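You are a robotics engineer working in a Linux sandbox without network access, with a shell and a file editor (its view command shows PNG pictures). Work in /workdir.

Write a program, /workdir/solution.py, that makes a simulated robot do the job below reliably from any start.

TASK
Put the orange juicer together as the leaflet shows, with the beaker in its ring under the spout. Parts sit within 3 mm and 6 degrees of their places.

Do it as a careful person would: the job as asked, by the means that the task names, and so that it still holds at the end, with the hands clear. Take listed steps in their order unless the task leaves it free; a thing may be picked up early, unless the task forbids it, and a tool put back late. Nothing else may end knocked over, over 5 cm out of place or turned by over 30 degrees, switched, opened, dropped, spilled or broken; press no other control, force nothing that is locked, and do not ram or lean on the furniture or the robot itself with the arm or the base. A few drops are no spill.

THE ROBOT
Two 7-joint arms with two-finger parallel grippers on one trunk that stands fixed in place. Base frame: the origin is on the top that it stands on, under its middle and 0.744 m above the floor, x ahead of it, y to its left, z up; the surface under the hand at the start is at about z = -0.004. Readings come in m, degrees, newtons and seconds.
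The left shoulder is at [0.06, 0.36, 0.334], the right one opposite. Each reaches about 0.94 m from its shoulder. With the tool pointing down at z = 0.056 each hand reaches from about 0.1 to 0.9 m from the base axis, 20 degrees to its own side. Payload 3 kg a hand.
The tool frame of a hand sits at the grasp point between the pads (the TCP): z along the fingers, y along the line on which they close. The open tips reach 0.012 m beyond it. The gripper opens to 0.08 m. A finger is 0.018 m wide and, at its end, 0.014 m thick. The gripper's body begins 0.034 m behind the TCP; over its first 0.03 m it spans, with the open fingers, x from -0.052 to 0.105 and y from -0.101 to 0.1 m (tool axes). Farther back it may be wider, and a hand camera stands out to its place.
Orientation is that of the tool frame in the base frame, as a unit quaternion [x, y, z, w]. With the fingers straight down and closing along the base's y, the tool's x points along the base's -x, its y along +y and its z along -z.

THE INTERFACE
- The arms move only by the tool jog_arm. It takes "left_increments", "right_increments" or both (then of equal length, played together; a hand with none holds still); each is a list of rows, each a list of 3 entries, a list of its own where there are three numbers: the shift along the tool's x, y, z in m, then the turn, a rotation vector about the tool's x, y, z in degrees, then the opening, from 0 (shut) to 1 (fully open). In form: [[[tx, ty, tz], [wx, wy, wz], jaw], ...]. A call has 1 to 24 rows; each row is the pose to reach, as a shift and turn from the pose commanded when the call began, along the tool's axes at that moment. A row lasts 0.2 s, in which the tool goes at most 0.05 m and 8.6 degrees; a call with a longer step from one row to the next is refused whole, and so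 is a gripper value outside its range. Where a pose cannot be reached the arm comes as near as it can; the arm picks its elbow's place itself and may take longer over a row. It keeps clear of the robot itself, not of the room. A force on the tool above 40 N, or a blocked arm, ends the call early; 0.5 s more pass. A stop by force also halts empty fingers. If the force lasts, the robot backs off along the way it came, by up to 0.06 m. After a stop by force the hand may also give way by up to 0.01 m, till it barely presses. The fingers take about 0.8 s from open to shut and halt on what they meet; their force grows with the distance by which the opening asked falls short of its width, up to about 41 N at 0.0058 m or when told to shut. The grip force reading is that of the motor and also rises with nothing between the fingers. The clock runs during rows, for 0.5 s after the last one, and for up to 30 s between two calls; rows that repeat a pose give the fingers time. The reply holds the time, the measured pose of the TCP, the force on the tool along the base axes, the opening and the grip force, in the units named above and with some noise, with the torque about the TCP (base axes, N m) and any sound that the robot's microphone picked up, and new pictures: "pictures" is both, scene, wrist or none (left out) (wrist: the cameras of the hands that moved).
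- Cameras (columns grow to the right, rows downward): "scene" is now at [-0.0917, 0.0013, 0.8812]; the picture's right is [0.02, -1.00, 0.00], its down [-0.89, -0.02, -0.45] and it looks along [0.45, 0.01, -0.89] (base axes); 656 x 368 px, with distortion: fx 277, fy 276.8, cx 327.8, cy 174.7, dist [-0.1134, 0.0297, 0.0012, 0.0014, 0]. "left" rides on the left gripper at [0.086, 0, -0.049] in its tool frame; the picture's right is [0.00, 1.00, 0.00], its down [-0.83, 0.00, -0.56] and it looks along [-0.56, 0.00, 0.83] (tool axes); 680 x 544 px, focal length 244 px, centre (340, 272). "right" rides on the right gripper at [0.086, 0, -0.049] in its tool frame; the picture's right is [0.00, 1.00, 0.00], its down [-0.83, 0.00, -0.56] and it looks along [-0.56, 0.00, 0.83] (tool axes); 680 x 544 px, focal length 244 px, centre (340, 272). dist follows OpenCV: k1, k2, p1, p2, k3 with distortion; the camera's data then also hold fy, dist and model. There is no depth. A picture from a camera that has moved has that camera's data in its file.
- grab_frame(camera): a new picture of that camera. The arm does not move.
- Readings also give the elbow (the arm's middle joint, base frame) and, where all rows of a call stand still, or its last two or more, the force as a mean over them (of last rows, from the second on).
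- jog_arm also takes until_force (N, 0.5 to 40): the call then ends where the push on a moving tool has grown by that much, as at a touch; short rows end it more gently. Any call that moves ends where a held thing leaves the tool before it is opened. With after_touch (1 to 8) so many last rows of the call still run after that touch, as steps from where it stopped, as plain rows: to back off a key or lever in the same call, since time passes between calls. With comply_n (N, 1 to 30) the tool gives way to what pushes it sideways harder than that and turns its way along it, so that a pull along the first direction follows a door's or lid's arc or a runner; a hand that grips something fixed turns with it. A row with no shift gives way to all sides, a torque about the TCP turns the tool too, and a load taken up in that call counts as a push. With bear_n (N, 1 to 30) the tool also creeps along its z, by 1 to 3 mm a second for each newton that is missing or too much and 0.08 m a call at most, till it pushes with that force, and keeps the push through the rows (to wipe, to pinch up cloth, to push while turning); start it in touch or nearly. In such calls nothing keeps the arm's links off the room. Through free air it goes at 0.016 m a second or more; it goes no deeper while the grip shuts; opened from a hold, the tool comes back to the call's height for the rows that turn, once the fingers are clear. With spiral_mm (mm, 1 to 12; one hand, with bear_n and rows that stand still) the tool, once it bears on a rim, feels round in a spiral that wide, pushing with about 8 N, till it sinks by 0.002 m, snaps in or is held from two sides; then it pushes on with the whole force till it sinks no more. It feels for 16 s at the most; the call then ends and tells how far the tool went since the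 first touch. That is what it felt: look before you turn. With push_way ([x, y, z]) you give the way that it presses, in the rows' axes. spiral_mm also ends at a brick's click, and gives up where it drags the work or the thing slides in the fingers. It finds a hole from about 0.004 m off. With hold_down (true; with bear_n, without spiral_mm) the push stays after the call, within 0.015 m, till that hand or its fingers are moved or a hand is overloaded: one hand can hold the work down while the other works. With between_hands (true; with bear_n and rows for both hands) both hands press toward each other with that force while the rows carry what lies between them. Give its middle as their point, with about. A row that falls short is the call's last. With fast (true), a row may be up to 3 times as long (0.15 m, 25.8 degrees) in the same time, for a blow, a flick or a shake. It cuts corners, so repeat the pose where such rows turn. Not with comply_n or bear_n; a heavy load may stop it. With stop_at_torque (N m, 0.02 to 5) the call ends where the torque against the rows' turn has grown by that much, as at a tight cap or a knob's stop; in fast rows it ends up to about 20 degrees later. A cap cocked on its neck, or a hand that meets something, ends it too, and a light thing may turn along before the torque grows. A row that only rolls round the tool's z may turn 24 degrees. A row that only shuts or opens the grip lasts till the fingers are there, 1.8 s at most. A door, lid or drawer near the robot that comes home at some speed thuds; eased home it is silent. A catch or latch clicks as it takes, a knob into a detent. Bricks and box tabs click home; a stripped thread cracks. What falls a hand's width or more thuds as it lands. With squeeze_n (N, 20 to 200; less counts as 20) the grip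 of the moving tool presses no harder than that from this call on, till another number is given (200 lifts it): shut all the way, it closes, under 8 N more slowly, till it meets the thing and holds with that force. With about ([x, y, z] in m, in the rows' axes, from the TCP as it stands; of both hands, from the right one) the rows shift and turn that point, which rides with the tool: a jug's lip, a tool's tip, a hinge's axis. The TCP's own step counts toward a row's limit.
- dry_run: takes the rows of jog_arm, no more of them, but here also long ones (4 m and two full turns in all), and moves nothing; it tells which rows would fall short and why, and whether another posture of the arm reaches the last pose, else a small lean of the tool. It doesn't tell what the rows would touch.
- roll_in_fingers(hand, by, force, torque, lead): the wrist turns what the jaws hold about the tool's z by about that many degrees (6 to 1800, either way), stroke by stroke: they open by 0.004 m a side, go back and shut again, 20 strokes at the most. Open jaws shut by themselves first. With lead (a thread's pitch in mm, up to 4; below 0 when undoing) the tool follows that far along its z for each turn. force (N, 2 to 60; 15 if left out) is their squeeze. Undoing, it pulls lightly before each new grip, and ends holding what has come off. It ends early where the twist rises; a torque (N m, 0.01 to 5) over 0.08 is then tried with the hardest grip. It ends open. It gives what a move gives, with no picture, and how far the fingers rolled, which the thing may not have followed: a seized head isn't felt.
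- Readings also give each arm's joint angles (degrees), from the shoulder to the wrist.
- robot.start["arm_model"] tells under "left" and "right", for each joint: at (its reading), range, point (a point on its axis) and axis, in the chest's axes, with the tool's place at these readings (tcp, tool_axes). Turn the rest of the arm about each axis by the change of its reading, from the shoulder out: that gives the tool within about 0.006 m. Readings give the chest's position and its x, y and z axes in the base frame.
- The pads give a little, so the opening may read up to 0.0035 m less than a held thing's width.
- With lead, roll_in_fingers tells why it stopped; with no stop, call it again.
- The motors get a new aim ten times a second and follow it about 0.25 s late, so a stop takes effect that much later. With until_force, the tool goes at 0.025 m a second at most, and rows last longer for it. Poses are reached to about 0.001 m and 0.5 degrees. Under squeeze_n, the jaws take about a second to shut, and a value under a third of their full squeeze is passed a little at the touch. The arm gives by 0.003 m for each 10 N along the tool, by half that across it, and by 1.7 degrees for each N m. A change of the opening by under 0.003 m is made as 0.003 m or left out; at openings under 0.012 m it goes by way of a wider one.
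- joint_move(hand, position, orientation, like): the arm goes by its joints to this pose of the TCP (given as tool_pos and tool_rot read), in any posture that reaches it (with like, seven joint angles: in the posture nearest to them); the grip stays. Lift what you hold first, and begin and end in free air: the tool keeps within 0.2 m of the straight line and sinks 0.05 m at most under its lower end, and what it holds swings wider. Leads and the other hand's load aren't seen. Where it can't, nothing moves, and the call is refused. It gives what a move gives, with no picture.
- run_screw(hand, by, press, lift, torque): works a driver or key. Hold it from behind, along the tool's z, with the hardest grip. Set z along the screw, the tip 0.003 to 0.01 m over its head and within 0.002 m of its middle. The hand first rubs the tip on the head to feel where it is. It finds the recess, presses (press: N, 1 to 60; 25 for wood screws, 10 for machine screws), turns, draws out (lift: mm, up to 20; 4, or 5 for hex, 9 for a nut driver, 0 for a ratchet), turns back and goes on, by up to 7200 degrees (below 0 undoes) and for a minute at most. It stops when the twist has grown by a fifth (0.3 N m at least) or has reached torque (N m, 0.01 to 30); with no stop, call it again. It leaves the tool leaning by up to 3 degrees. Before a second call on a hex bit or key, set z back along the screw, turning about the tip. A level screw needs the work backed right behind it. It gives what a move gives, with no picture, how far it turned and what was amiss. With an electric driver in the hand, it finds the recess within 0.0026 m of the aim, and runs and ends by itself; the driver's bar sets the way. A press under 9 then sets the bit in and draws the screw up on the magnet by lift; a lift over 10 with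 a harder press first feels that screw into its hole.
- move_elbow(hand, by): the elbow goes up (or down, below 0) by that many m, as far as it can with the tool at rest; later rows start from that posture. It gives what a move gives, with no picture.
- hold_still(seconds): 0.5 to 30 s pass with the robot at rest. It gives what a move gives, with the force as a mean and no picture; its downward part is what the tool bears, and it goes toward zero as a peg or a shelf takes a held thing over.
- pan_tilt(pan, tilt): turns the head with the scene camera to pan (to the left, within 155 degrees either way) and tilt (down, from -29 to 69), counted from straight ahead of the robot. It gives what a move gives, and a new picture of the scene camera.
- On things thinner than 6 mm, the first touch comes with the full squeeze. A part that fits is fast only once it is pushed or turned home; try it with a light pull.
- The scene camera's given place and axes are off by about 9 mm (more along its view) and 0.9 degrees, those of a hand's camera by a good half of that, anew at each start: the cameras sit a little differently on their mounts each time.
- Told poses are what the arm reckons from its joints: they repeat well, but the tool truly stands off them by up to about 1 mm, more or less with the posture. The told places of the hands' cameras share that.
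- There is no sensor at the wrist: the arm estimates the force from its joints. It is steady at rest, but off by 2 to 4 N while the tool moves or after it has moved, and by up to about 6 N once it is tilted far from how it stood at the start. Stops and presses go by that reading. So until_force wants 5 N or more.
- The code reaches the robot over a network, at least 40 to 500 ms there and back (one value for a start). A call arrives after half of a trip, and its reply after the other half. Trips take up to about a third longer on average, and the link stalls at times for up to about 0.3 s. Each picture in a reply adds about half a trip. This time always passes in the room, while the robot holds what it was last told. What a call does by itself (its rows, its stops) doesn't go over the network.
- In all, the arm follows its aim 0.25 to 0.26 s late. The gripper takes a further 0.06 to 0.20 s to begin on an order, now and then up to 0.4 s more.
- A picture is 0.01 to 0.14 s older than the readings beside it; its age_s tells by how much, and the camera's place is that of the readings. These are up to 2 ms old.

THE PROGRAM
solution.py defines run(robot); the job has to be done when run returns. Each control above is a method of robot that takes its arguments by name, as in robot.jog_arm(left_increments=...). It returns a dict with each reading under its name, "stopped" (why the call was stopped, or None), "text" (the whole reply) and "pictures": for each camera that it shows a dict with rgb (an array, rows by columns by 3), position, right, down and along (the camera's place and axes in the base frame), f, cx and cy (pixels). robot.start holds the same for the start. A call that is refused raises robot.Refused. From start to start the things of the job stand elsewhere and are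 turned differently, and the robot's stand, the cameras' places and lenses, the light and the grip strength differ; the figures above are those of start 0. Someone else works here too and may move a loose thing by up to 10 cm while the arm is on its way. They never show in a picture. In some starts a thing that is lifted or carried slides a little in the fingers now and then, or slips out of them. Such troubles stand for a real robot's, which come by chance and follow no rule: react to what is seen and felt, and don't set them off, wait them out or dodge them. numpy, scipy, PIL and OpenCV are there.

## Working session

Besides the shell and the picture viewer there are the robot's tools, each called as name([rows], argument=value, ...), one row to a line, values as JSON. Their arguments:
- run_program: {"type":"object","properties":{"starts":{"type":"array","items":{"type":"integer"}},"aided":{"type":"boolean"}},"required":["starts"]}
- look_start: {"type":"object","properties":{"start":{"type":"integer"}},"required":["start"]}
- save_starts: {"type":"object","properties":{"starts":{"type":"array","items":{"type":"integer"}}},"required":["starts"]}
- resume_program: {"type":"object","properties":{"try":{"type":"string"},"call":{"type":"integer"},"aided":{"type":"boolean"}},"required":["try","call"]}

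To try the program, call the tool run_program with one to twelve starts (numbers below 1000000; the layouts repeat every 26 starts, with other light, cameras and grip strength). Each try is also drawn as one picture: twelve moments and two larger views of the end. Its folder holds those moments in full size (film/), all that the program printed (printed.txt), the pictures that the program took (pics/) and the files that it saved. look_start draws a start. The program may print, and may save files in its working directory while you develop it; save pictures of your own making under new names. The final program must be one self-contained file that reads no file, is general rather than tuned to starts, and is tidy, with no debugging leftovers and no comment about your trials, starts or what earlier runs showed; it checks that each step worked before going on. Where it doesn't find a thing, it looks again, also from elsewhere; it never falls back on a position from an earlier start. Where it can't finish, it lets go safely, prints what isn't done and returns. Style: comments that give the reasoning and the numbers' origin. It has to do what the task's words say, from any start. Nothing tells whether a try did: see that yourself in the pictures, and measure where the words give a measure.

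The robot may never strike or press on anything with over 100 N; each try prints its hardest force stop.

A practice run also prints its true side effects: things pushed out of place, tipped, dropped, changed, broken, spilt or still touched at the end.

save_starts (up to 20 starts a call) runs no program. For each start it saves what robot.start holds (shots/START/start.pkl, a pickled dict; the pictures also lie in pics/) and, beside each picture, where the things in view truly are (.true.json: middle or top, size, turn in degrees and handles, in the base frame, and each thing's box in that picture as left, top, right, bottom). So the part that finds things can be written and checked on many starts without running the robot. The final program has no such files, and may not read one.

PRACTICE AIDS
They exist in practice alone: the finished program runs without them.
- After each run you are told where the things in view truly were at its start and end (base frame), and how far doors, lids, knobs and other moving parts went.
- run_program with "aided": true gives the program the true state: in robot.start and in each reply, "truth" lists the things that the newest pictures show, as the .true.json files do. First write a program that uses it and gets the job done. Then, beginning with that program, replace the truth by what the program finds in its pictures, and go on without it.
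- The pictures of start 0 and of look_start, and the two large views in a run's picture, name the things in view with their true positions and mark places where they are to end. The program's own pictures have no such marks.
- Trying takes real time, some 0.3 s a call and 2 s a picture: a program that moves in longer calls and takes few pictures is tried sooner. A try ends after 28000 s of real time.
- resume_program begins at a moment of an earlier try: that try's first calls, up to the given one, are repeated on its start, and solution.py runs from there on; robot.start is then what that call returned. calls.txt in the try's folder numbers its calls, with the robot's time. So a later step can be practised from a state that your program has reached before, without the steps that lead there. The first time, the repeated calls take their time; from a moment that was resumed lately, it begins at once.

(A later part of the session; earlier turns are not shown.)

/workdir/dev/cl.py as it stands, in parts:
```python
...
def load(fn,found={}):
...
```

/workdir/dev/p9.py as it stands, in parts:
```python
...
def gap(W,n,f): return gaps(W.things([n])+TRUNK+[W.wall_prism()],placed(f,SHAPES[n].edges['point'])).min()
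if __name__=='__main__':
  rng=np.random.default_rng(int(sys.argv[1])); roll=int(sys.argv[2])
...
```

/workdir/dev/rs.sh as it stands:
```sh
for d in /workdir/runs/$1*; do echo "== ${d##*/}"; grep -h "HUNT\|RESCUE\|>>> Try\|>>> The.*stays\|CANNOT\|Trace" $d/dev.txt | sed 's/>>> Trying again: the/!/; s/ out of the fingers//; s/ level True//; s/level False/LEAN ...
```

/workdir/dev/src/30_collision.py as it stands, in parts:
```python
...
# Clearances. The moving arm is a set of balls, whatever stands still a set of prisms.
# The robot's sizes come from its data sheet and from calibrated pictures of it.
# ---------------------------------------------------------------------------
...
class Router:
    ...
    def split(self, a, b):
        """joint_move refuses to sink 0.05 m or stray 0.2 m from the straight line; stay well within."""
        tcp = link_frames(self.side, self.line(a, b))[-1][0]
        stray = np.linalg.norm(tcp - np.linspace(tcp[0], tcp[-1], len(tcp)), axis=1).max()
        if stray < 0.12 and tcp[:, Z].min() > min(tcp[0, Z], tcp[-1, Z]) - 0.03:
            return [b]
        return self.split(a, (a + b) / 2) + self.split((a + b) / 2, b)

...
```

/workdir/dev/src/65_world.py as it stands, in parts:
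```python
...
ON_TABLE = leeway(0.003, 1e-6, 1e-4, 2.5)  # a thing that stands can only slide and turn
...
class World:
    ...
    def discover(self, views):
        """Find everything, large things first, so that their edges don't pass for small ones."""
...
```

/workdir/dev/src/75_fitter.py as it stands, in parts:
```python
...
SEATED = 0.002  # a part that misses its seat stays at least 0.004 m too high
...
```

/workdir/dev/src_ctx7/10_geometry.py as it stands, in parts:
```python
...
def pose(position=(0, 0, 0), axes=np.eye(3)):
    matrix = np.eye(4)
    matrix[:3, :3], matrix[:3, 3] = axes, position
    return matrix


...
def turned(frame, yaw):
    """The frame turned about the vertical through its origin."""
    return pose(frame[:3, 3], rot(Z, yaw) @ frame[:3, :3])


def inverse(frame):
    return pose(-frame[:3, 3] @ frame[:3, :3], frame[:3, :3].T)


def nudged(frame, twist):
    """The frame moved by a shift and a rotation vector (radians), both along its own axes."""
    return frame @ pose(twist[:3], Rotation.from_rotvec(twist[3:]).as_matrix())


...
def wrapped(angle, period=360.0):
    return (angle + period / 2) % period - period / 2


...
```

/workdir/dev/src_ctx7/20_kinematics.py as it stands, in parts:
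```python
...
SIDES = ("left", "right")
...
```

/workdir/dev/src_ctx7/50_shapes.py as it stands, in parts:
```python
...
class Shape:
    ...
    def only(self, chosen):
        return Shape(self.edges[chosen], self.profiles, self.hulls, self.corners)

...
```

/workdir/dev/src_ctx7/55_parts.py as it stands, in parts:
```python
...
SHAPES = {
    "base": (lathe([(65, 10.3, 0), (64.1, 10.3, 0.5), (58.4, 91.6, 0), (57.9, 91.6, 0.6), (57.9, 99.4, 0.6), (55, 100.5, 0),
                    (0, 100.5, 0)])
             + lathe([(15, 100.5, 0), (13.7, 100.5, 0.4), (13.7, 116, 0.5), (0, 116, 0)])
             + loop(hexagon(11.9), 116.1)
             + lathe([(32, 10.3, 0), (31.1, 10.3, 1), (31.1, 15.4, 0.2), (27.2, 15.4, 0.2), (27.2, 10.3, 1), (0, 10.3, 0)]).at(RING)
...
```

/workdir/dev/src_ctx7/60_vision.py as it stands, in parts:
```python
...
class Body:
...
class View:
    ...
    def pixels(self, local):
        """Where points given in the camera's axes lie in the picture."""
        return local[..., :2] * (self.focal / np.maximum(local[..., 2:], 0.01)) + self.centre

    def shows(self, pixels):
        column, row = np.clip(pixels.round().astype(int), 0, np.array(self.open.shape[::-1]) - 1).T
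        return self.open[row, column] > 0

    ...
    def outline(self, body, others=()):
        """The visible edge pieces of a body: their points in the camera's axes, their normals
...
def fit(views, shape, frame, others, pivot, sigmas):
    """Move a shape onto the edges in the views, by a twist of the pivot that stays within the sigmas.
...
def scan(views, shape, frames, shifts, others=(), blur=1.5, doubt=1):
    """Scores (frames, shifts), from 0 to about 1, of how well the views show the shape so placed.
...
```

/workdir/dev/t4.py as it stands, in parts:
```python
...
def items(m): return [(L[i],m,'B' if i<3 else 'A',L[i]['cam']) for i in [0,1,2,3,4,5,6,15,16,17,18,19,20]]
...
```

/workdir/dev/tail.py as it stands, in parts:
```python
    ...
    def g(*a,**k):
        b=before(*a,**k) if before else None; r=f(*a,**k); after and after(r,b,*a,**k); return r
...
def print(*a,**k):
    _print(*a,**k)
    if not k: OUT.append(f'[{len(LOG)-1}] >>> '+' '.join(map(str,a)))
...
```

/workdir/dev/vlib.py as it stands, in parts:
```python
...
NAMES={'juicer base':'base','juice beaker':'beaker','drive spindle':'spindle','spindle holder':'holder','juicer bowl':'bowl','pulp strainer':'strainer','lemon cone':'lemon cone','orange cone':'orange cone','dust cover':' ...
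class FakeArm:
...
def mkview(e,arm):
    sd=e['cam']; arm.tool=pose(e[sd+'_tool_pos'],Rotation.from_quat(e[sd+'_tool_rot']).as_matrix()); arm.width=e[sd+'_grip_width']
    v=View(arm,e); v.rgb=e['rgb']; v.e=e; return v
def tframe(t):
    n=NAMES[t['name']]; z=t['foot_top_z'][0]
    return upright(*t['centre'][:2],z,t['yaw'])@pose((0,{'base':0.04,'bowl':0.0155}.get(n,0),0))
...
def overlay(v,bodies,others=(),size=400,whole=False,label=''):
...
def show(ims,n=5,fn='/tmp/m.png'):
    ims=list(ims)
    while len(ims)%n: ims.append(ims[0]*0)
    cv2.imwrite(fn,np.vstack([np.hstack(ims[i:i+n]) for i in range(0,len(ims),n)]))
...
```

```bash
cd /workdir/dev && cat > mont.py <<'EOF'
import sys,glob,cv2,numpy as np
d=glob.glob('/workdir/runs/*'+sys.argv[1])[0]
ims=[]
for n in sys.argv[2:]:
    f=sorted(glob.glob(f'{d}/pics/{int(n):03d}_*[tt].png'))[0]; im=cv2.imread(f); cv2.putText(im,f.split('/')[-1],(5,20),0,0.6,(0,0,255),2); ims.append(im)
while len(ims)%2: ims.append(ims[0]*0)
cv2.imwrite('/workdir/dev/m.png',np.vstack([np.hstack(ims[i:i+2]) for i in range(0,len(ims),2)]))
EOF
grep grab_frame ../runs/029_start134/calls.txt | awk '{printf "%s ",$1}'; echo; ls ../runs/029_start134/pics | grep png | tr '\n' ' ' | sed 's/_left.png//g;s/_right.png//g'; echo; grep grab_frame ../runs/029_start136/calls.txt | awk '{printf "%s ",$1}'; echo; ls ../runs/029_start136/pics | grep png | tr '\n' ' '| sed 's/_left.png//g;s/_right.png//g'; echo; cat vlib.py | head -50
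```

```text
8 11 14 17 27 30 33 36 46 49 52 57 62 65 71 81 84 87 92 97 100 106 111 114 120 123 126 131 136 139 145 157 160 163 168 173 176 183 195 198 201 206 211 214 232 238 241 244 249 254 257 265 271 274 277 282 287 290 296 
000 000 000_scene.png 010 014 017 021 034 038 042 045 058 062 065 071 077 081 088 100 104 107 113 118 121 128 134 137 144 147 150 156 161 165 171 185 188 191 197 202 205 213 227 230 233 238 244 247 266 273 276 279 284 289 293 301 307 311 314 319 324 328 334 
8 11 14 17 27 30 33 36 46 49 52 57 61 64 70 82 85 88 93 105 108 111 114 120 127 130 133 136 142 145 148 153 161 164 167 170 179 183 186 189 199 202 206 209 219 223 226 229 239 243 247 251 261 265 268 271 
000 000 000_scene.png 010 014 017 021 034 038 041 045 058 062 065 071 076 080 087 102 105 109 114 128 132 135 138 145 153 156 159 163 170 173 176 182 191 194 197 200 210 215 218 221 232 236 240 243 254 258 262 265 276 280 284 289 300 304 307 310 
import glob,pickle,time,sys
src=''.join(open(f).read() for f in sorted(glob.glob('/workdir/dev/src/[1-6]*.py')))
exec(compile(src,'src','exec'))
np.set_printoptions(precision=2,suppress=True,linewidth=200)
NAMES={'juicer base':'base','juice beaker':'beaker','drive spindle':'spindle','spindle holder':'holder','juicer bowl':'bowl','pulp strainer':'strainer','lemon cone':'lemon cone','orange cone':'orange cone','dust cover':'cover','leaflet':'leaflet'}
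class FakeArm:
    def __init__(s,side): s.side=side; s.mount=np.eye(4)
def mkview(e,arm):
    sd=e['cam']; arm.tool=pose(e[sd+'_tool_pos'],Rotation.from_quat(e[sd+'_tool_rot']).as_matrix()); arm.width=e[sd+'_grip_width']
    v=View(arm,e); v.rgb=e['rgb']; v.e=e; return v
def tframe(t):
    n=NAMES[t['name']]; z=t['foot_top_z'][0]
    return upright(*t['centre'][:2],z,t['yaw'])@pose((0,{'base':0.04,'bowl':0.0155}.get(n,0),0))
def truths(entries):
    T={}
    for e in entries:
        for t in e.get('truth',[]):
            if t['name'] in NAMES: T[NAMES[t['name']]]=tframe(t)
    if 'holder' in T: T['holder'][2,3]=T['base'][2,3] if 'base' in T else T['holder'][2,3]-0.005
    elif 'spindle' in T: T['holder']=raised(T['spindle'],-0.005)
    return T
def survey(n):
    L=pickle.load(open(glob.glob(f'/workdir/runs/01[56]_start{n}/log.pkl')[0],'rb')); A={s:FakeArm(s) for s in SIDES}
    return A,[mkview(e,A[e['cam']]) for e in L[1:]],truths(L)
STARTS=[26,27,28,29,30,32,34,35,37,41,45,47,49,51]
def overlay(v,bodies,others=(),size=400,whole=False,label=''):
    O=[v.outline(b,list(others)+list(bodies)+v.fingers) for b in bodies]
    U=np.vstack([v.pixels(o[0]) for o in O]); N=np.vstack([o[1] for o in O]); k=v.shows(U); U=U[k]; N=N[k]
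    if whole or not len(U): c0=np.array([340,272.]); s=size/680
    else: c0=(U.min(0)+U.max(0))/2; s=min(size*0.88/max(np.ptp(U,axis=0).max(),1),7)
    M=np.array([[s,0,size/2-s*c0[0]],[0,s,size/2-s*c0[1]]]); im=cv2.warpAffine(v.rgb[...,::-1].copy(),M,(size,size),flags=cv2.INTER_CUBIC); im=((im/255.)**0.65*255).astype(np.uint8)
    for u in U: cv2.circle(im,tuple(np.round((u*s+M[:,2])*8).astype(int)),7,(0,255,0),-1,cv2.LINE_AA,3)
    cv2.putText(im,label,(5,18),0,0.55,(0,255,255),1)
    return im
def show(ims,n=5,fn='/tmp/m.png'):
    ims=list(ims)
    while len(ims)%n: ims.append(ims[0]*0)
    cv2.imwrite(fn,np.vstack([np.hstack(ims[i:i+n]) for i in range(0,len(ims),n)]))
def mm6(t): return np.r_[t[:3]*1000,np.degrees(t[3:])]

def log13():
    return sum((pickle.load(open(f'/workdir/runs/{f}_start13/log.pkl','rb')) for f in ('010','013','014')),[])
```

```bash
cd /workdir/dev && cat > rl.py <<'EOF'
# load views of a try by call number
from vlib import *
import re
class Try:
    def __init__(s,t):
        s.d=glob.glob('/workdir/runs/*'+t)[0]; s.L=pickle.load(open(s.d+'/log.pkl','rb'))
        s.g=[i for i,e in enumerate(s.L) if e[0]=='grab_frame']
        s.p=[f for f in sorted(glob.glob(s.d+'/pics/*.png'),key=lambda f:int(f.split('/')[-1].split('_')[0])) if '/000_' not in f]
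        m=re.findall(r'array\(\[([^\]]*)\]\)',open(s.d+'/dev.txt').read())[:2]
        s.A={k:FakeArm(k) for k in SIDES}
        for k,x in zip(SIDES,m):
            x=np.array(eval('['+x+']')); s.A[k].mount=nudged(np.eye(4),np.r_[x[:3]/1000,np.radians(x[3:])])
    def view(s,i):
        c,a,r=s.L[i]; sd=a['camera']; e={**r,**r['pictures'][sd],'cam':sd,'rgb':cv2.imread(s.p[s.g.index(i)])[...,::-1].copy()}
        return mkview(e,s.A[sd])
    def views(s,a,b): return [s.view(i) for i in s.g if a<=i<=b]
    def world(s):
        W=World(); W.discover([s.view(i) for i in s.g[:8]]); return W
    def truth(s,i): return {NAMES[t['name']]:t for t in s.L[i][2].get('truth',[]) if t['name'] in NAMES}
def raw(v,label=''):
    im=v.rgb[...,::-1].copy(); cv2.putText(im,label,(5,20),0,0.6,(0,0,255),2); return im
if __name__=='__main__':
    T=Try(sys.argv[1]); show([raw(T.view(int(i)),i) for i in sys.argv[2:]],2)
EOF
rm mont.py; python3 rl.py 029_start134 111 114 120 145
```

```text
Traceback (most recent call last):
  File "/workdir/dev/rl.py", line 23, in <module>
    T=Try(sys.argv[1]); show([raw(T.view(int(i)),i) for i in sys.argv[2:]],2)
                                  ~~~~~~^^^^^^^^
  File "/workdir/dev/rl.py", line 15, in view
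    return mkview(e,s.A[sd])
  File "/workdir/dev/vlib.py", line 9, in mkview
    sd=e['cam']; arm.tool=pose(e[sd+'_tool_pos'],Rotation.from_quat(e[sd+'_tool_rot']).as_matrix()); arm.width=e[sd+'_grip_width']
                               ~^^^^^^^^^^^^^^^^
KeyError: 'right_tool_pos'
```

View /tmp/m.png

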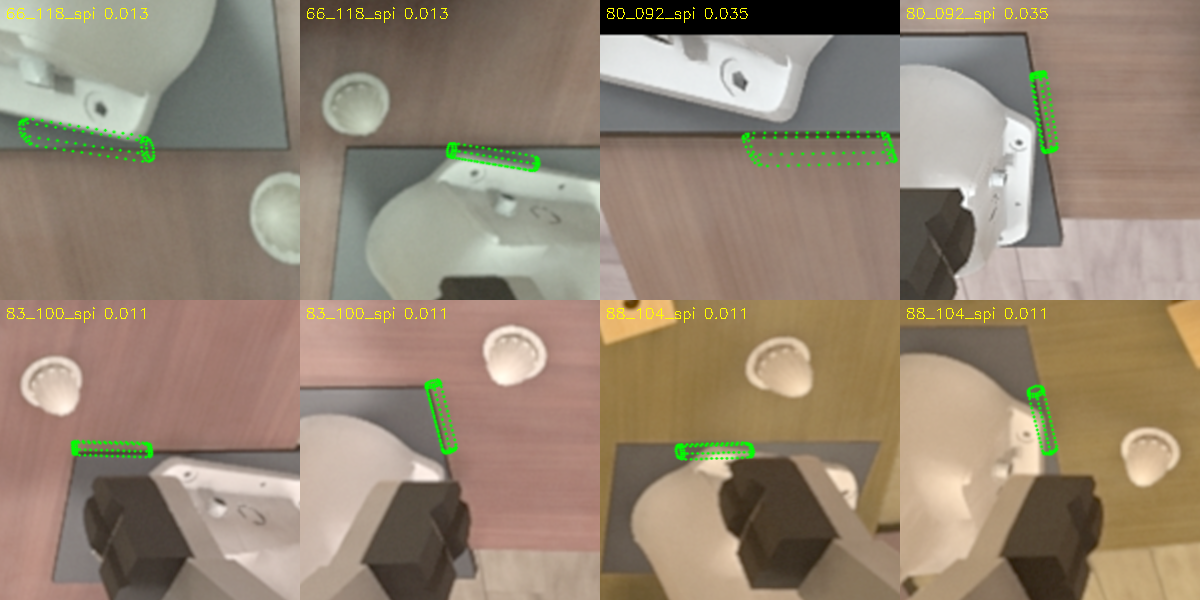

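```bash
cd /workdir/dev && sed -i "s/e={\*\*r,\*\*r\['pictures'\]/e={**s.L[i-1][2],**r,**r['pictures']/" rl.py && python3 rl.py 029_start134 111 114 120 145
```

```text
(no output)
```

View /tmp/m.png

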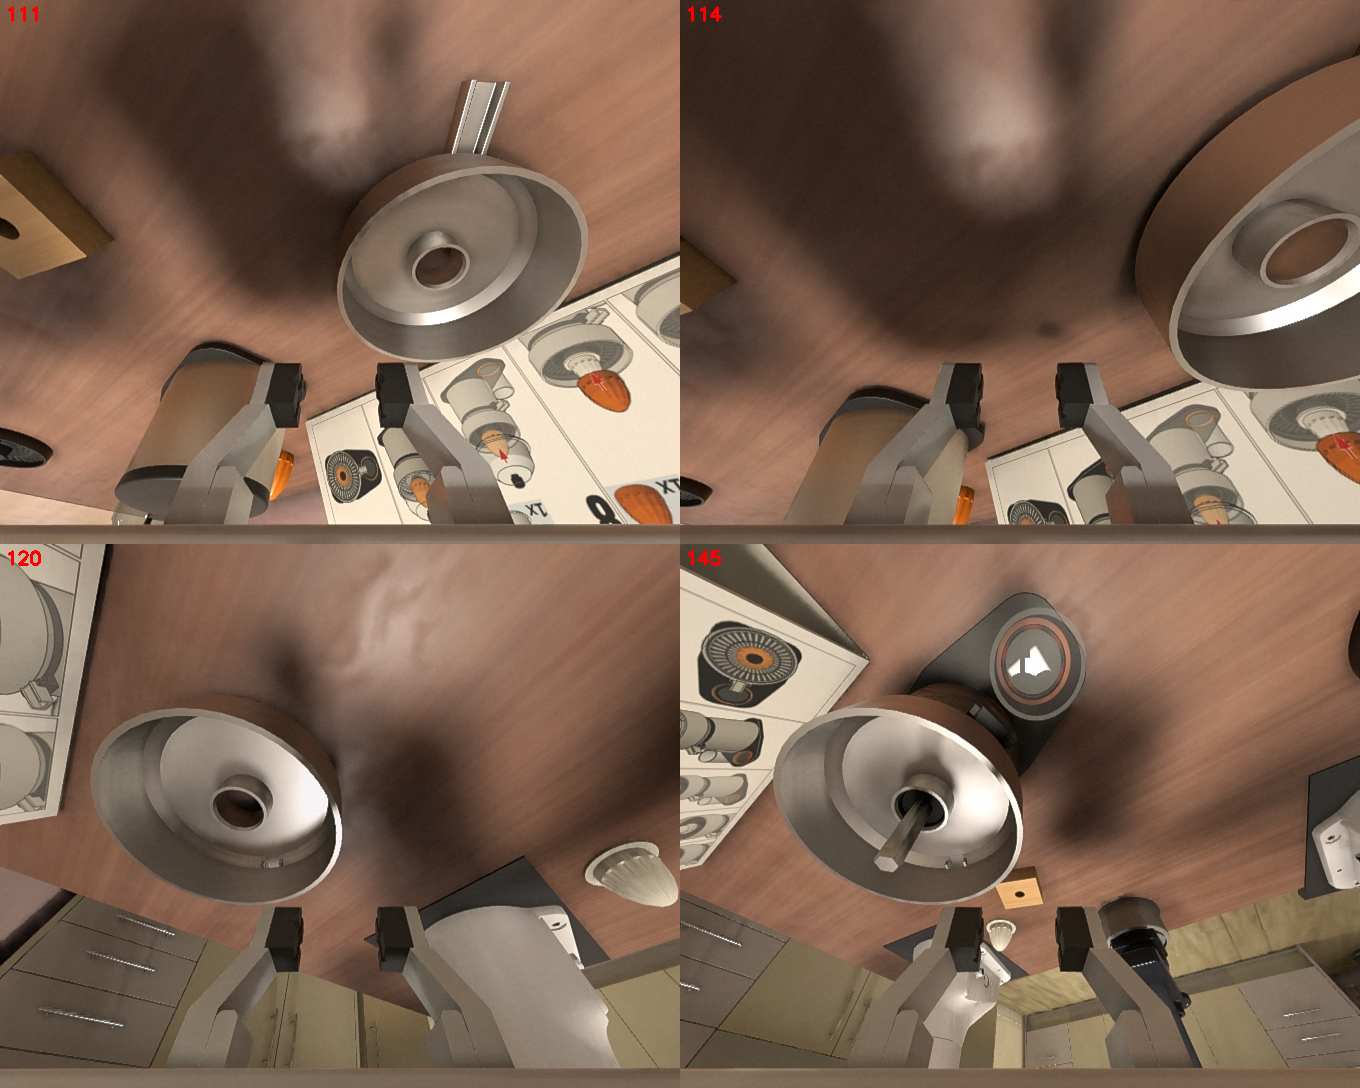

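```bash
cd /workdir/dev && python3 rl.py 029_start136 179 183 186 189
```

```text
(no output)
```

View /tmp/m.png

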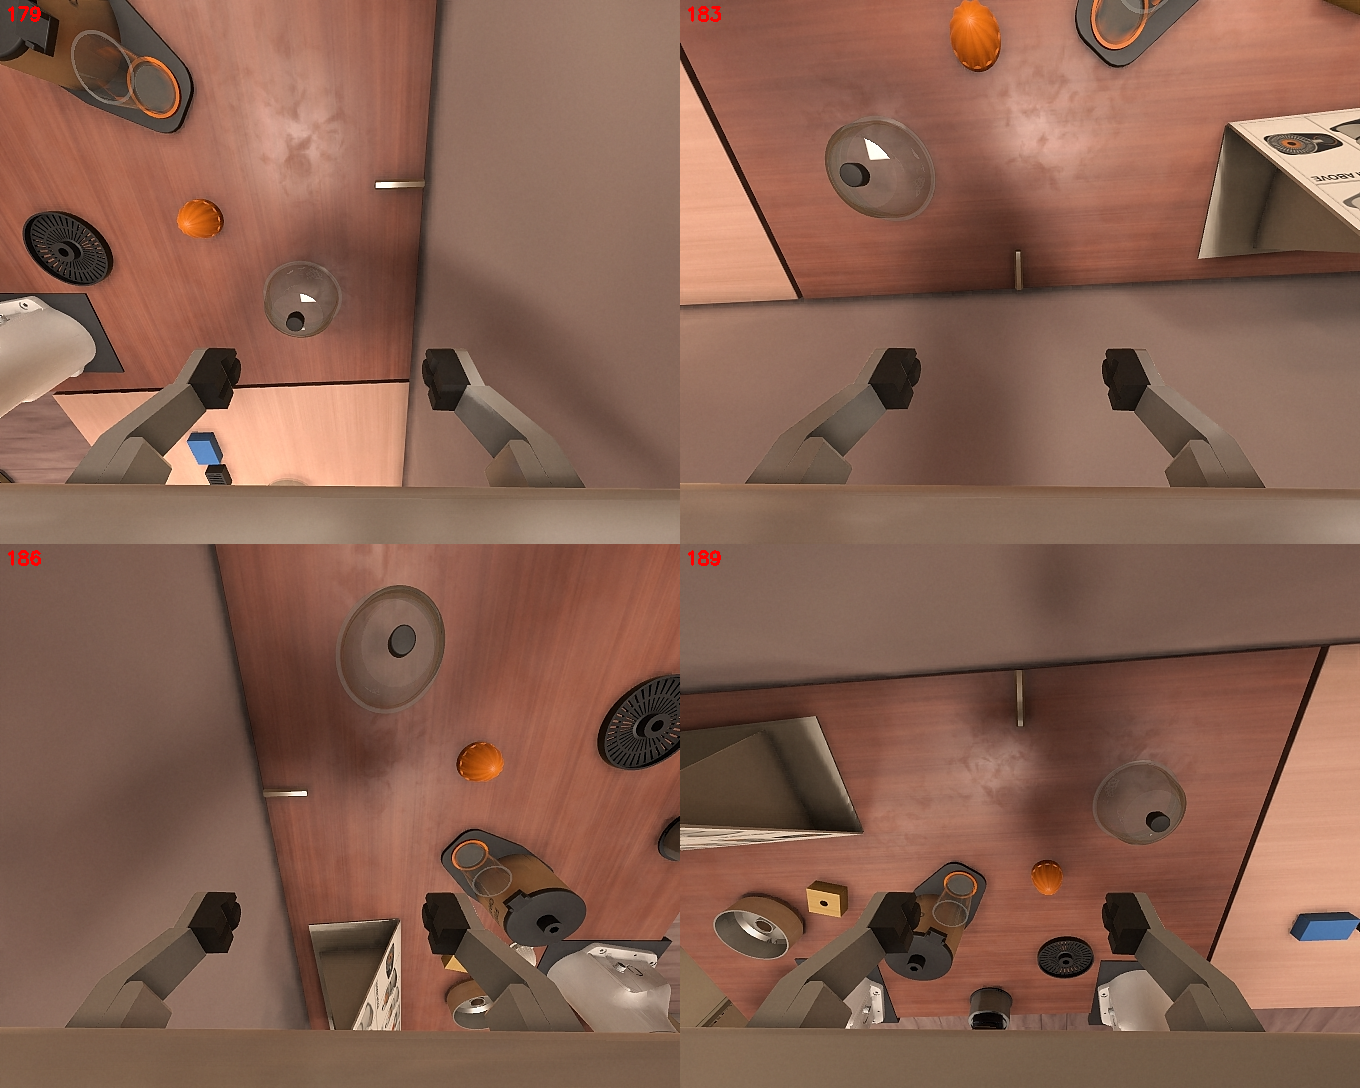

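```bash
cd /workdir/dev && n=$(grep -n "did not arrive" ../runs/029_start133/dev.txt | cut -d: -f1); sed -n "$((n-8)),$((n+12))p" ../runs/029_start133/dev.txt | cut -c1-170; echo; n=$(grep -n "does not go in" ../runs/029_start138/dev.txt | cut -d: -f1); sed -n "1,$((n+22))p" ../runs/029_start138/dev.txt | sed -n '/spindle is in/,$p' | grep -v "STOPPED\|spiral" | cut -c1-150 | awk 'NR<32 || NR>85'
```

```text
[67] >>> The beaker is in its place.
[67] PLAN spindle 4.02 ('right', -15, True) cpu 0 t 155.60
[67] PLAN bowl 1.02 ('left', 0, True) cpu 1 t 155.60
[67] PLAN strainer 2.75 ('left', 0, True) cpu 0 t 155.60
[67] PLAN lemon cone 2.82 ('right', 0, True) cpu 0 t 155.60
[67] PLAN orange cone 1.84 ('right', 0, True) cpu 0 t 155.60
[67] PLAN cover 0.98 ('left', 0, True) cpu 0 t 155.60
[67] PLAN spindle 4.02 ('right', -15, True) cpu 0 t 155.60
[79] >>> Trying again: the right hand did not arrive: out of reach.
[85]    travel right True 5 [-130.   -8.    0.  132.    0.   56.    0.]
[99]    follow base 4 True [0.81] moved 0.3 err [-0.3 -0.6  0.9] yaw -0.8 tilt 0.3/0
[99] HUNT spindle 4 score 0.38 share 0.55 [156.7 244.3   3.1] err [-0.3  0.3  0.1] yaw -0.0 level True
[99] PLAN spindle 7.24 ('right', -10, True) cpu 0 t 217.60
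[99] PLAN bowl 1.00 ('left', 0, True) cpu 1 t 217.60
[99] PLAN strainer 2.72 ('left', 0, True) cpu 1 t 217.60
[99] PLAN lemon cone 2.82 ('right', 0, True) cpu 0 t 217.60
[99] PLAN orange cone 1.85 ('right', 0, True) cpu 0 t 217.60
[99] PLAN cover 0.97 ('left', 0, True) cpu 0 t 217.60
[99] PLAN spindle 8.41 ('right', 40, True) cpu 1 t 217.60
[107]    travel right True 4 [ 72.  26.   4. 118.  65.  39.  58.]
[118]    square 11.90 11.90 err [-0.2  0.1  0.1] yaw 0.1

[127] >>> The spindle is in its place.
[127] PLAN bowl 2.36 ('right', 0, True) cpu 2 t 250.40
[132]    follow bowl 1 True [0.86] moved 1.5 err [-0.3  0.3  0. ] yaw -3.9
[135]    follow bowl 1 True [0.81] moved 0.3 err [0.  0.2 0. ] yaw -1.6
[138]    follow bowl 1 True [0.83] moved 0.1 err [-0.2  0.1  0. ] yaw -1.5
[143]    grip 1.39 1.11 change [ 0.2 -0.1 -0.5 -0.6  0.2 -0. ] w 3.60 err [0.4 0.5 0.6] yaw -4.0 tilt 0.3/0
[148]    grip 1.67 1.30 change [ 0.5  0.2  0.6  0.1 -0.  -0.5] w 3.20 err [ 0.5 -0.2  0.6] yaw -6.0
[148]    follow base 1 True [0.73] moved 0.2 err [-0.5 -0.   0. ] yaw -0.6
[151]    grip 1.53 1.23 change [-1.4 -0.   0.3  0.1  0.1  1.1] w 3.20 err [0.7 0.1 0.3] yaw -6.7 tilt 0.2/0
[151]    follow base 1 True [0.77] moved 0.4 err [-0.1 -0.2  0. ] yaw -0.6
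[153]    lower [1.1 0.6 7.3] F [0.4 0.1 0. ]
[155]    grip 1.48 1.18 change [-0.5 -0.2 -0.4  0.3  0.3  0.8] w 3.20 err [ 0.7 -0.3  1.3] yaw -7.4 tilt 0.7/1
[158]    lower [1.  0.8 7.9] F [-0.5  0.4 -0.2]
[160]    grip 1.44 1.15 change [ 0.1 -0.1  0.  -0.1  0.3 -0.1] w 3.20 err [ 0.4 -0.1  2.1] yaw -7.8 tilt 1.0/1
[163]    lower [1.7 0.9 7.1] F [-0.6 -0.1  0.4]
[165]    grip 1.44 1.15 change [-0.2  0.2  0.   0.1  0.4 -0. ] w 3.20 err [0.9 0.1 2.5] yaw -7.6 tilt 1.4/2
[168]    lower [1.4 0.6 7.5] F [0.8 0.3 0.3]
[170]    grip 1.52 1.22 change [-0.1  0.1  0.2 -0.2  0.3 -0.1] w 3.20 err [ 1.3 -0.   2.4] yaw -8.1 tilt 1.5/2
[173]    lower [1.7 0.3 6.9] F [-0.8  1.  -0.4]
[175]    grip 1.41 1.13 change [-0.2 -0.3  0.1  0.3  0.   0.1] w 3.20 err [ 1.  -0.6  1.4] yaw -7.4 tilt 1.5/2
[175] >>> The bowl stays 0.007 m over its seat.
[180]    grip 1.73 1.39 change [-0.1  0.5 -0.1 -0.4  0.   0. ] w 3.20 err [-0.1  0.  -0. ] yaw -7.6 tilt 0.5/0
[180]    follow base 1 True [0.76] moved 0.3 err [-0.5 -0.1  0. ] yaw -0.5
[183]    grip 1.58 1.27 change [ 0.4 -0.1 -0.1  0.1 -0.1 -0.1] w 3.20 err [ 0.2 -0.5  0.3] yaw -7.5 tilt 0.2/0
[183]    follow base 1 True [0.68, 0.67, 0.58, 0.17] moved 0.3 err [-0.2  0.   0. ] yaw -0.6
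[185]    lower [0.6 1.1 7.7] F [ 1.2 -0.1 -0.2]
[187]    lower [1.  0.7 4.4] F [ 1.4 -0.1 -1.6]
[189]    grip 1.41 1.13 change [-1.4 -0.2  0.1  0.1  0.6  1. ] w 3.20 err [1.4 1.2 7.7] yaw -8.9 tilt 4.3/4
[192]    lower [1.2 1.1 4.3] F [-0.6 -0.6 -2.4]
[194]    lower [ 0.5 -0.7  4.6] F [-0.7  1.8 -1.2]
[196]    grip 1.44 1.16 change [-0.4 -0.4 -0.2  0.1 -0.3  0.5] w 3.20 err [1.3 2.  8. ] yaw -9.4 tilt 4.5/5
```

```bash
cd /workdir/dev && cat > t1.py <<'EOF'
from rl import *
T=Try('029_start138'); ims=[]
for i in (132,135,143,148):
    v=T.view(i); f=tframe(T.truth(i)['bowl']); ims.append(overlay(v,[Body(SHAPES['bowl'],f)],size=600,whole=True,label=str(i)))
show(ims,2)
T=Try('029_start133')
for i in range(72,81):
    c,a,r=T.L[i]
    if isinstance(r,str) or 'right_tool_pos' not in r: print(i,c,str(r if isinstance(r,str) else r['text'])[:100]); continue
    print(i,c,np.array(r['right_tool_pos'])*1000,np.array(r['right_joint angles']),r['stopped'],[l[:200] for l in r['text'].split('\n') if not l.startswith(('left','right','chest','head','time','truth'))], a.get('right_increments',[''])[-1])
EOF
python3 t1.py
```

```text
72 hold_still [156.8 245.1 129.7] [ 62.3  25.1  17.8 123.    3.7  20.6 -38.7] None [] 
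73 grab_frame taken
74 jog_arm [156.7 244.2  93.9] [ 78.3  28.3   2.6 124.1   1.6  12.6  -7.2] None [] [[0.00996833715767062, 0.0006440267510001152, 0.03525006903807494], [7.18384363074896, 0.09756895716663455, 26.480851456220652], 0.5]
75 hold_still [156.6 244.2  94. ] [ 78.3  28.3   2.6 124.1   1.6  12.6  -7.2] None [] 
76 grab_frame taken
77 jog_arm [156.6 244.2  94. ] [ 78.3  28.3   2.6 124.1   1.6  12.6  -7.2] None [] [[0.008520966371609207, 0.00020426863302777654, 0.03292584527850458], [0.9273851619006173, 0.03863781387672399, 3.082398550821642], 0.5]
78 jog_arm [156.6 244.2  94. ] [ 78.3  28.3   2.6 124.1   1.6  12.6  -7.2] None [] [[0.008520966371609207, 0.00020426863302777654, 0.03292584527850458], [0.9273851619006173, 0.03863781387672399, 3.082398550821642], 0.5]
79 jog_arm [156.6 244.2  94. ] [ 78.3  28.3   2.6 124.1   1.6  12.6  -7.2] None [] [[0.008520966371609207, 0.00020426863302777654, 0.03292584527850458], [0.9273851619006173, 0.03863781387672399, 3.082398550821642], 0.5]
80 jog_arm [155.7 243.9 143.8] [ 77.9  21.8   3.  125.1   1.4  18.2  -6.8] None [] [[-0.012975801046387181, 8.453127657234716e-05, -0.04828686614047201], [0.0, 0.0, 0.0], 0.5]
```

View /tmp/m.png

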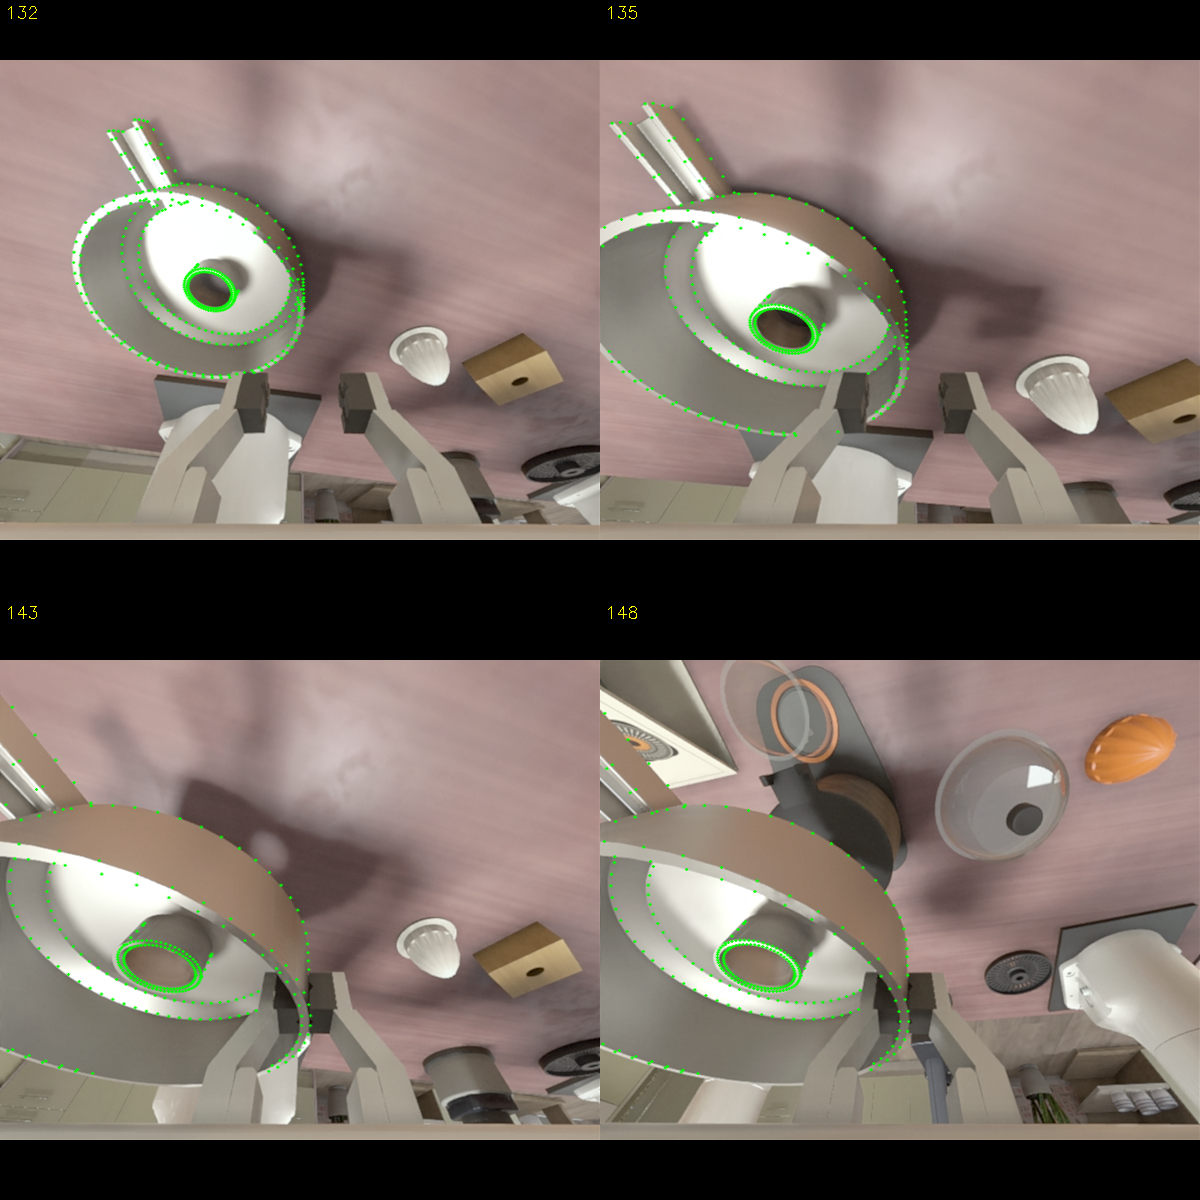

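```bash
cd /workdir/dev && cat > t2.py <<'EOF'
from rl import *
rows=[]
for d in sorted(glob.glob('/workdir/runs/0[12]*_start*/log.pkl')):
    try: L=pickle.load(open(d,'rb'))
    except: continue
    if not isinstance(L[0],tuple): continue
    seq=[]
    for i,(c,a,r) in enumerate(L):
        if c!='grab_frame' or isinstance(L[i-1][2],str): continue
        sd=a['camera']; e=L[i-1][2]
        if sd+'_tool_pos' not in e: continue
        t=[t for t in r.get('truth',[]) if t['name']=='juicer bowl']
        tool=pose(e[sd+'_tool_pos'],Rotation.from_quat(e[sd+'_tool_rot']).as_matrix()); w=e[sd+'_grip_width']
        if t:
            g=inverse(tframe(t[0]))@tool; rr=np.hypot(*g[:2,3])
            if abs(rr-0.0665)<0.006 and abs(g[2,3]-0.039)<0.012:
                seq.append((wrapped(np.degrees(np.arctan2(g[1,3],g[0,3]))-90),wrapped(np.degrees(np.arctan2(g[1,1],g[0,1]))-90,180),w*1000)); continue
        if len(seq)>3: rows.append((seq[0][0],d.split('/')[-2],seq))
        seq=[]
for b,d,s in sorted(rows)[::1]: print(d[:3]+d[9:],' '.join(f'{x:.0f}/{wrapped(y-x,180):.0f}/{w:.1f}' for x,y,w in [s[0],s[1],s[3]]),end=' | ')
EOF
python3 t2.py
```

```text
02569 -135/-0/29.5 -136/0/3.8 -136/0/3.8 | 029134 -101/0/30.0 -102/1/3.7 -102/1/3.7 | 029140 -91/1/29.9 -92/1/3.8 -92/0/3.8 | 01962 -90/-0/29.9 -91/1/4.0 -89/-0/4.0 | 02574 -89/-1/30.0 -90/0/3.9 -91/0/3.9 | 02682 -88/-0/30.0 -90/-0/4.1 -91/1/3.8 | 02890 -76/1/29.9 -76/0/4.1 -75/-0/3.9 | 01964 -75/0/29.9 -76/0/4.1 -75/-0/3.8 | 02765 -75/0/30.0 -74/-0/4.0 -74/-0/3.8 | 01956 -75/0/30.1 -75/0/3.8 -75/0/3.8 | 029133 -60/-0/30.6 -61/1/4.0 -61/0/4.0 | 02889 -45/1/29.9 -44/0/3.9 -45/1/3.9 | 029141 -31/-0/30.0 -30/-0/3.9 -30/-0/3.9 | 029131 -29/0/29.8 -29/-0/4.0 -31/1/4.0 | 02768 -15/1/30.0 -15/0/4.0 -15/-0/4.0 | 02568 -15/0/30.0 -15/1/3.9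 -14/-0/3.9 | 02573 42/1/30.0 45/1/4.0 46/-1/4.0 | 01957 46/-0/29.7 45/0/4.0 46/0/4.0 | 029135 46/-1/30.0 46/-0/3.9 46/-1/3.9 | 029138 60/0/29.5 60/-0/4.0 60/-0/4.0 | 02685 60/-0/30.2 60/0/3.8 60/0/3.8 | 029138 71/0/30.6 71/-0/3.6 70/-1/3.2 | 029132 73/-0/30.0 76/-0/4.0 75/-0/4.0 | 028104 88/-0/30.0 90/-0/3.9 90/0/3.9 | 029130 88/-0/30.3 90/-0/4.1 91/-0/4.1 | 028106 90/0/29.2 90/-0/3.9 91/-0/3.9 | 02766 90/0/30.3 90/-0/3.9 90/-0/3.9 | 02566 90/-0/29.9 88/0/3.9 88/0/3.9 | 02577 103/-0/30.0 104/-1/3.7 103/-0/3.7 | 0180 104/-1/30.2 106/-1/4.0 105/-1/4.0 | 029137 104/-1/30.0 104/-0/3.8 103/-0/3.8 | 02576 105/0/29.6 105/-0/4.0 106/-0/4.0 | 02772 105/0/30.4 107/-0/3.6 110/0/3.2 | 02567 119/1/30.2 121/-0/3.8 120/-1/3.8 | 01958 120/-0/29.9 120/-0/3.9 120/-0/3.9 | 02570 134/-1/29.6 133/-0/3.9 133/-0/3.9 | 029139 135/-0/30.0 135/-1/3.8 134/-0/3.8 | 02571 136/-1/30.0 135/0/4.0 135/-0/4.0 | 01961 137/-0/30.0 138/0/3.9 138/-0/3.9 | 
```

```bash
cd /workdir/dev && cat > t3.py <<'EOF'
from rl import *
R={'bowl':[],'base':[]}
for d in sorted(glob.glob('/workdir/runs/029_start*')):
    T=Try(d.split('/')[-1]); txt=open(d+'/dev.txt').read()
    for i,n in re.findall(r'\[(\d+)\]    follow (bowl|base) 1 ',txt)+re.findall(r'\[(\d+)\] SEATED\? (bowl)',txt):
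        i=int(i); tr=T.truth(i)
        if n not in tr: continue
        v=T.view(i); f=tframe(tr[n]); oth=[Body(SHAPES[k],tframe(t)) for k,t in tr.items() if k!=n]
        f=fit([v],SHAPES[n],f,oth,f,ON_TABLE)[1]
        m=SHAPES[n].only(~SHAPES[n].edges['round'])
        l,_,w=v.outline(Body(m,f),oth+v.foreground); w=w@v.shows(v.pixels(l)) if len(l) else 0
        sc=scan([v],m,[turned(f,y) for y in range(0,360,3)],np.zeros((1,3)),oth,blur=1)[:,0]
        R[n].append((round(w),round(sc[0],2),round(sc[5:-4].max(),2),d[-3:],i))
b=sorted(R['bowl']); print(' '.join(f'{w}:{s}/{o}' for w,s,o,*_ in b))
b=sorted(R['base'],key=lambda r:r[1]); print(len(b),' '.join(f'{w}:{s}/{o}' for w,s,o,*_ in b[:25]),np.percentile([r[2] for r in b],[50,90,100]))
EOF
OMP_NUM_THREADS=1 python3 t3.py
```

```text
8:0.12/0.08 33:0.1/0.14 44:0.07/0.28 45:0.13/0.15 46:0.21/0.24 56:0.07/0.05 69:0.36/0.21 73:0.08/0.12 73:0.08/0.44 80:0.55/0.57 92:0.26/0.14 94:0.17/0.18 120:0.57/0.39 149:0.46/0.16 156:0.46/0.58 158:0.5/0.55 159:0.48/0.13 165:0.49/0.11 182:0.36/0.17 194:0.46/0.64 197:0.62/0.5 209:0.61/0.27 209:0.69/0.11 211:0.55/0.11 213:0.68/0.22 221:0.71/0.21 222:0.72/0.16 224:0.54/0.11 226:0.59/0.21 226:0.68/0.17 229:0.46/0.21 229:0.46/0.4 232:0.65/0.11 236:0.53/0.32 237:0.54/0.1 237:0.6/0.56 237:0.66/0.2 239:0.69/0.24 241:0.56/0.37 242:0.66/0.21 243:0.66/0.13 245:0.58/0.14 248:0.64/0.39 248:0.66/0.39 248:0.71/0.37 248:0.73/0.25 250:0.54/0.12 255:0.63/0.13 256:0.56/0.14 257:0.6/0.19 266:0.67/0.15 267:0.65/0.17
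258 1026:0.5/0.17 990:0.52/0.15 820:0.52/0.17 360:0.52/0.61 331:0.53/0.51 792:0.55/0.24 962:0.56/0.17 720:0.56/0.3 975:0.56/0.22 937:0.56/0.2 828:0.57/0.29 316:0.57/0.2 790:0.58/0.22 938:0.58/0.2 990:0.59/0.3 981:0.59/0.38 856:0.59/0.18 854:0.59/0.28 1064:0.6/0.21 974:0.6/0.1 1021:0.6/0.34 856:0.6/0.18 868:0.6/0.3 699:0.61/0.26 831:0.61/0.21 [0.28 0.43 0.73]
```

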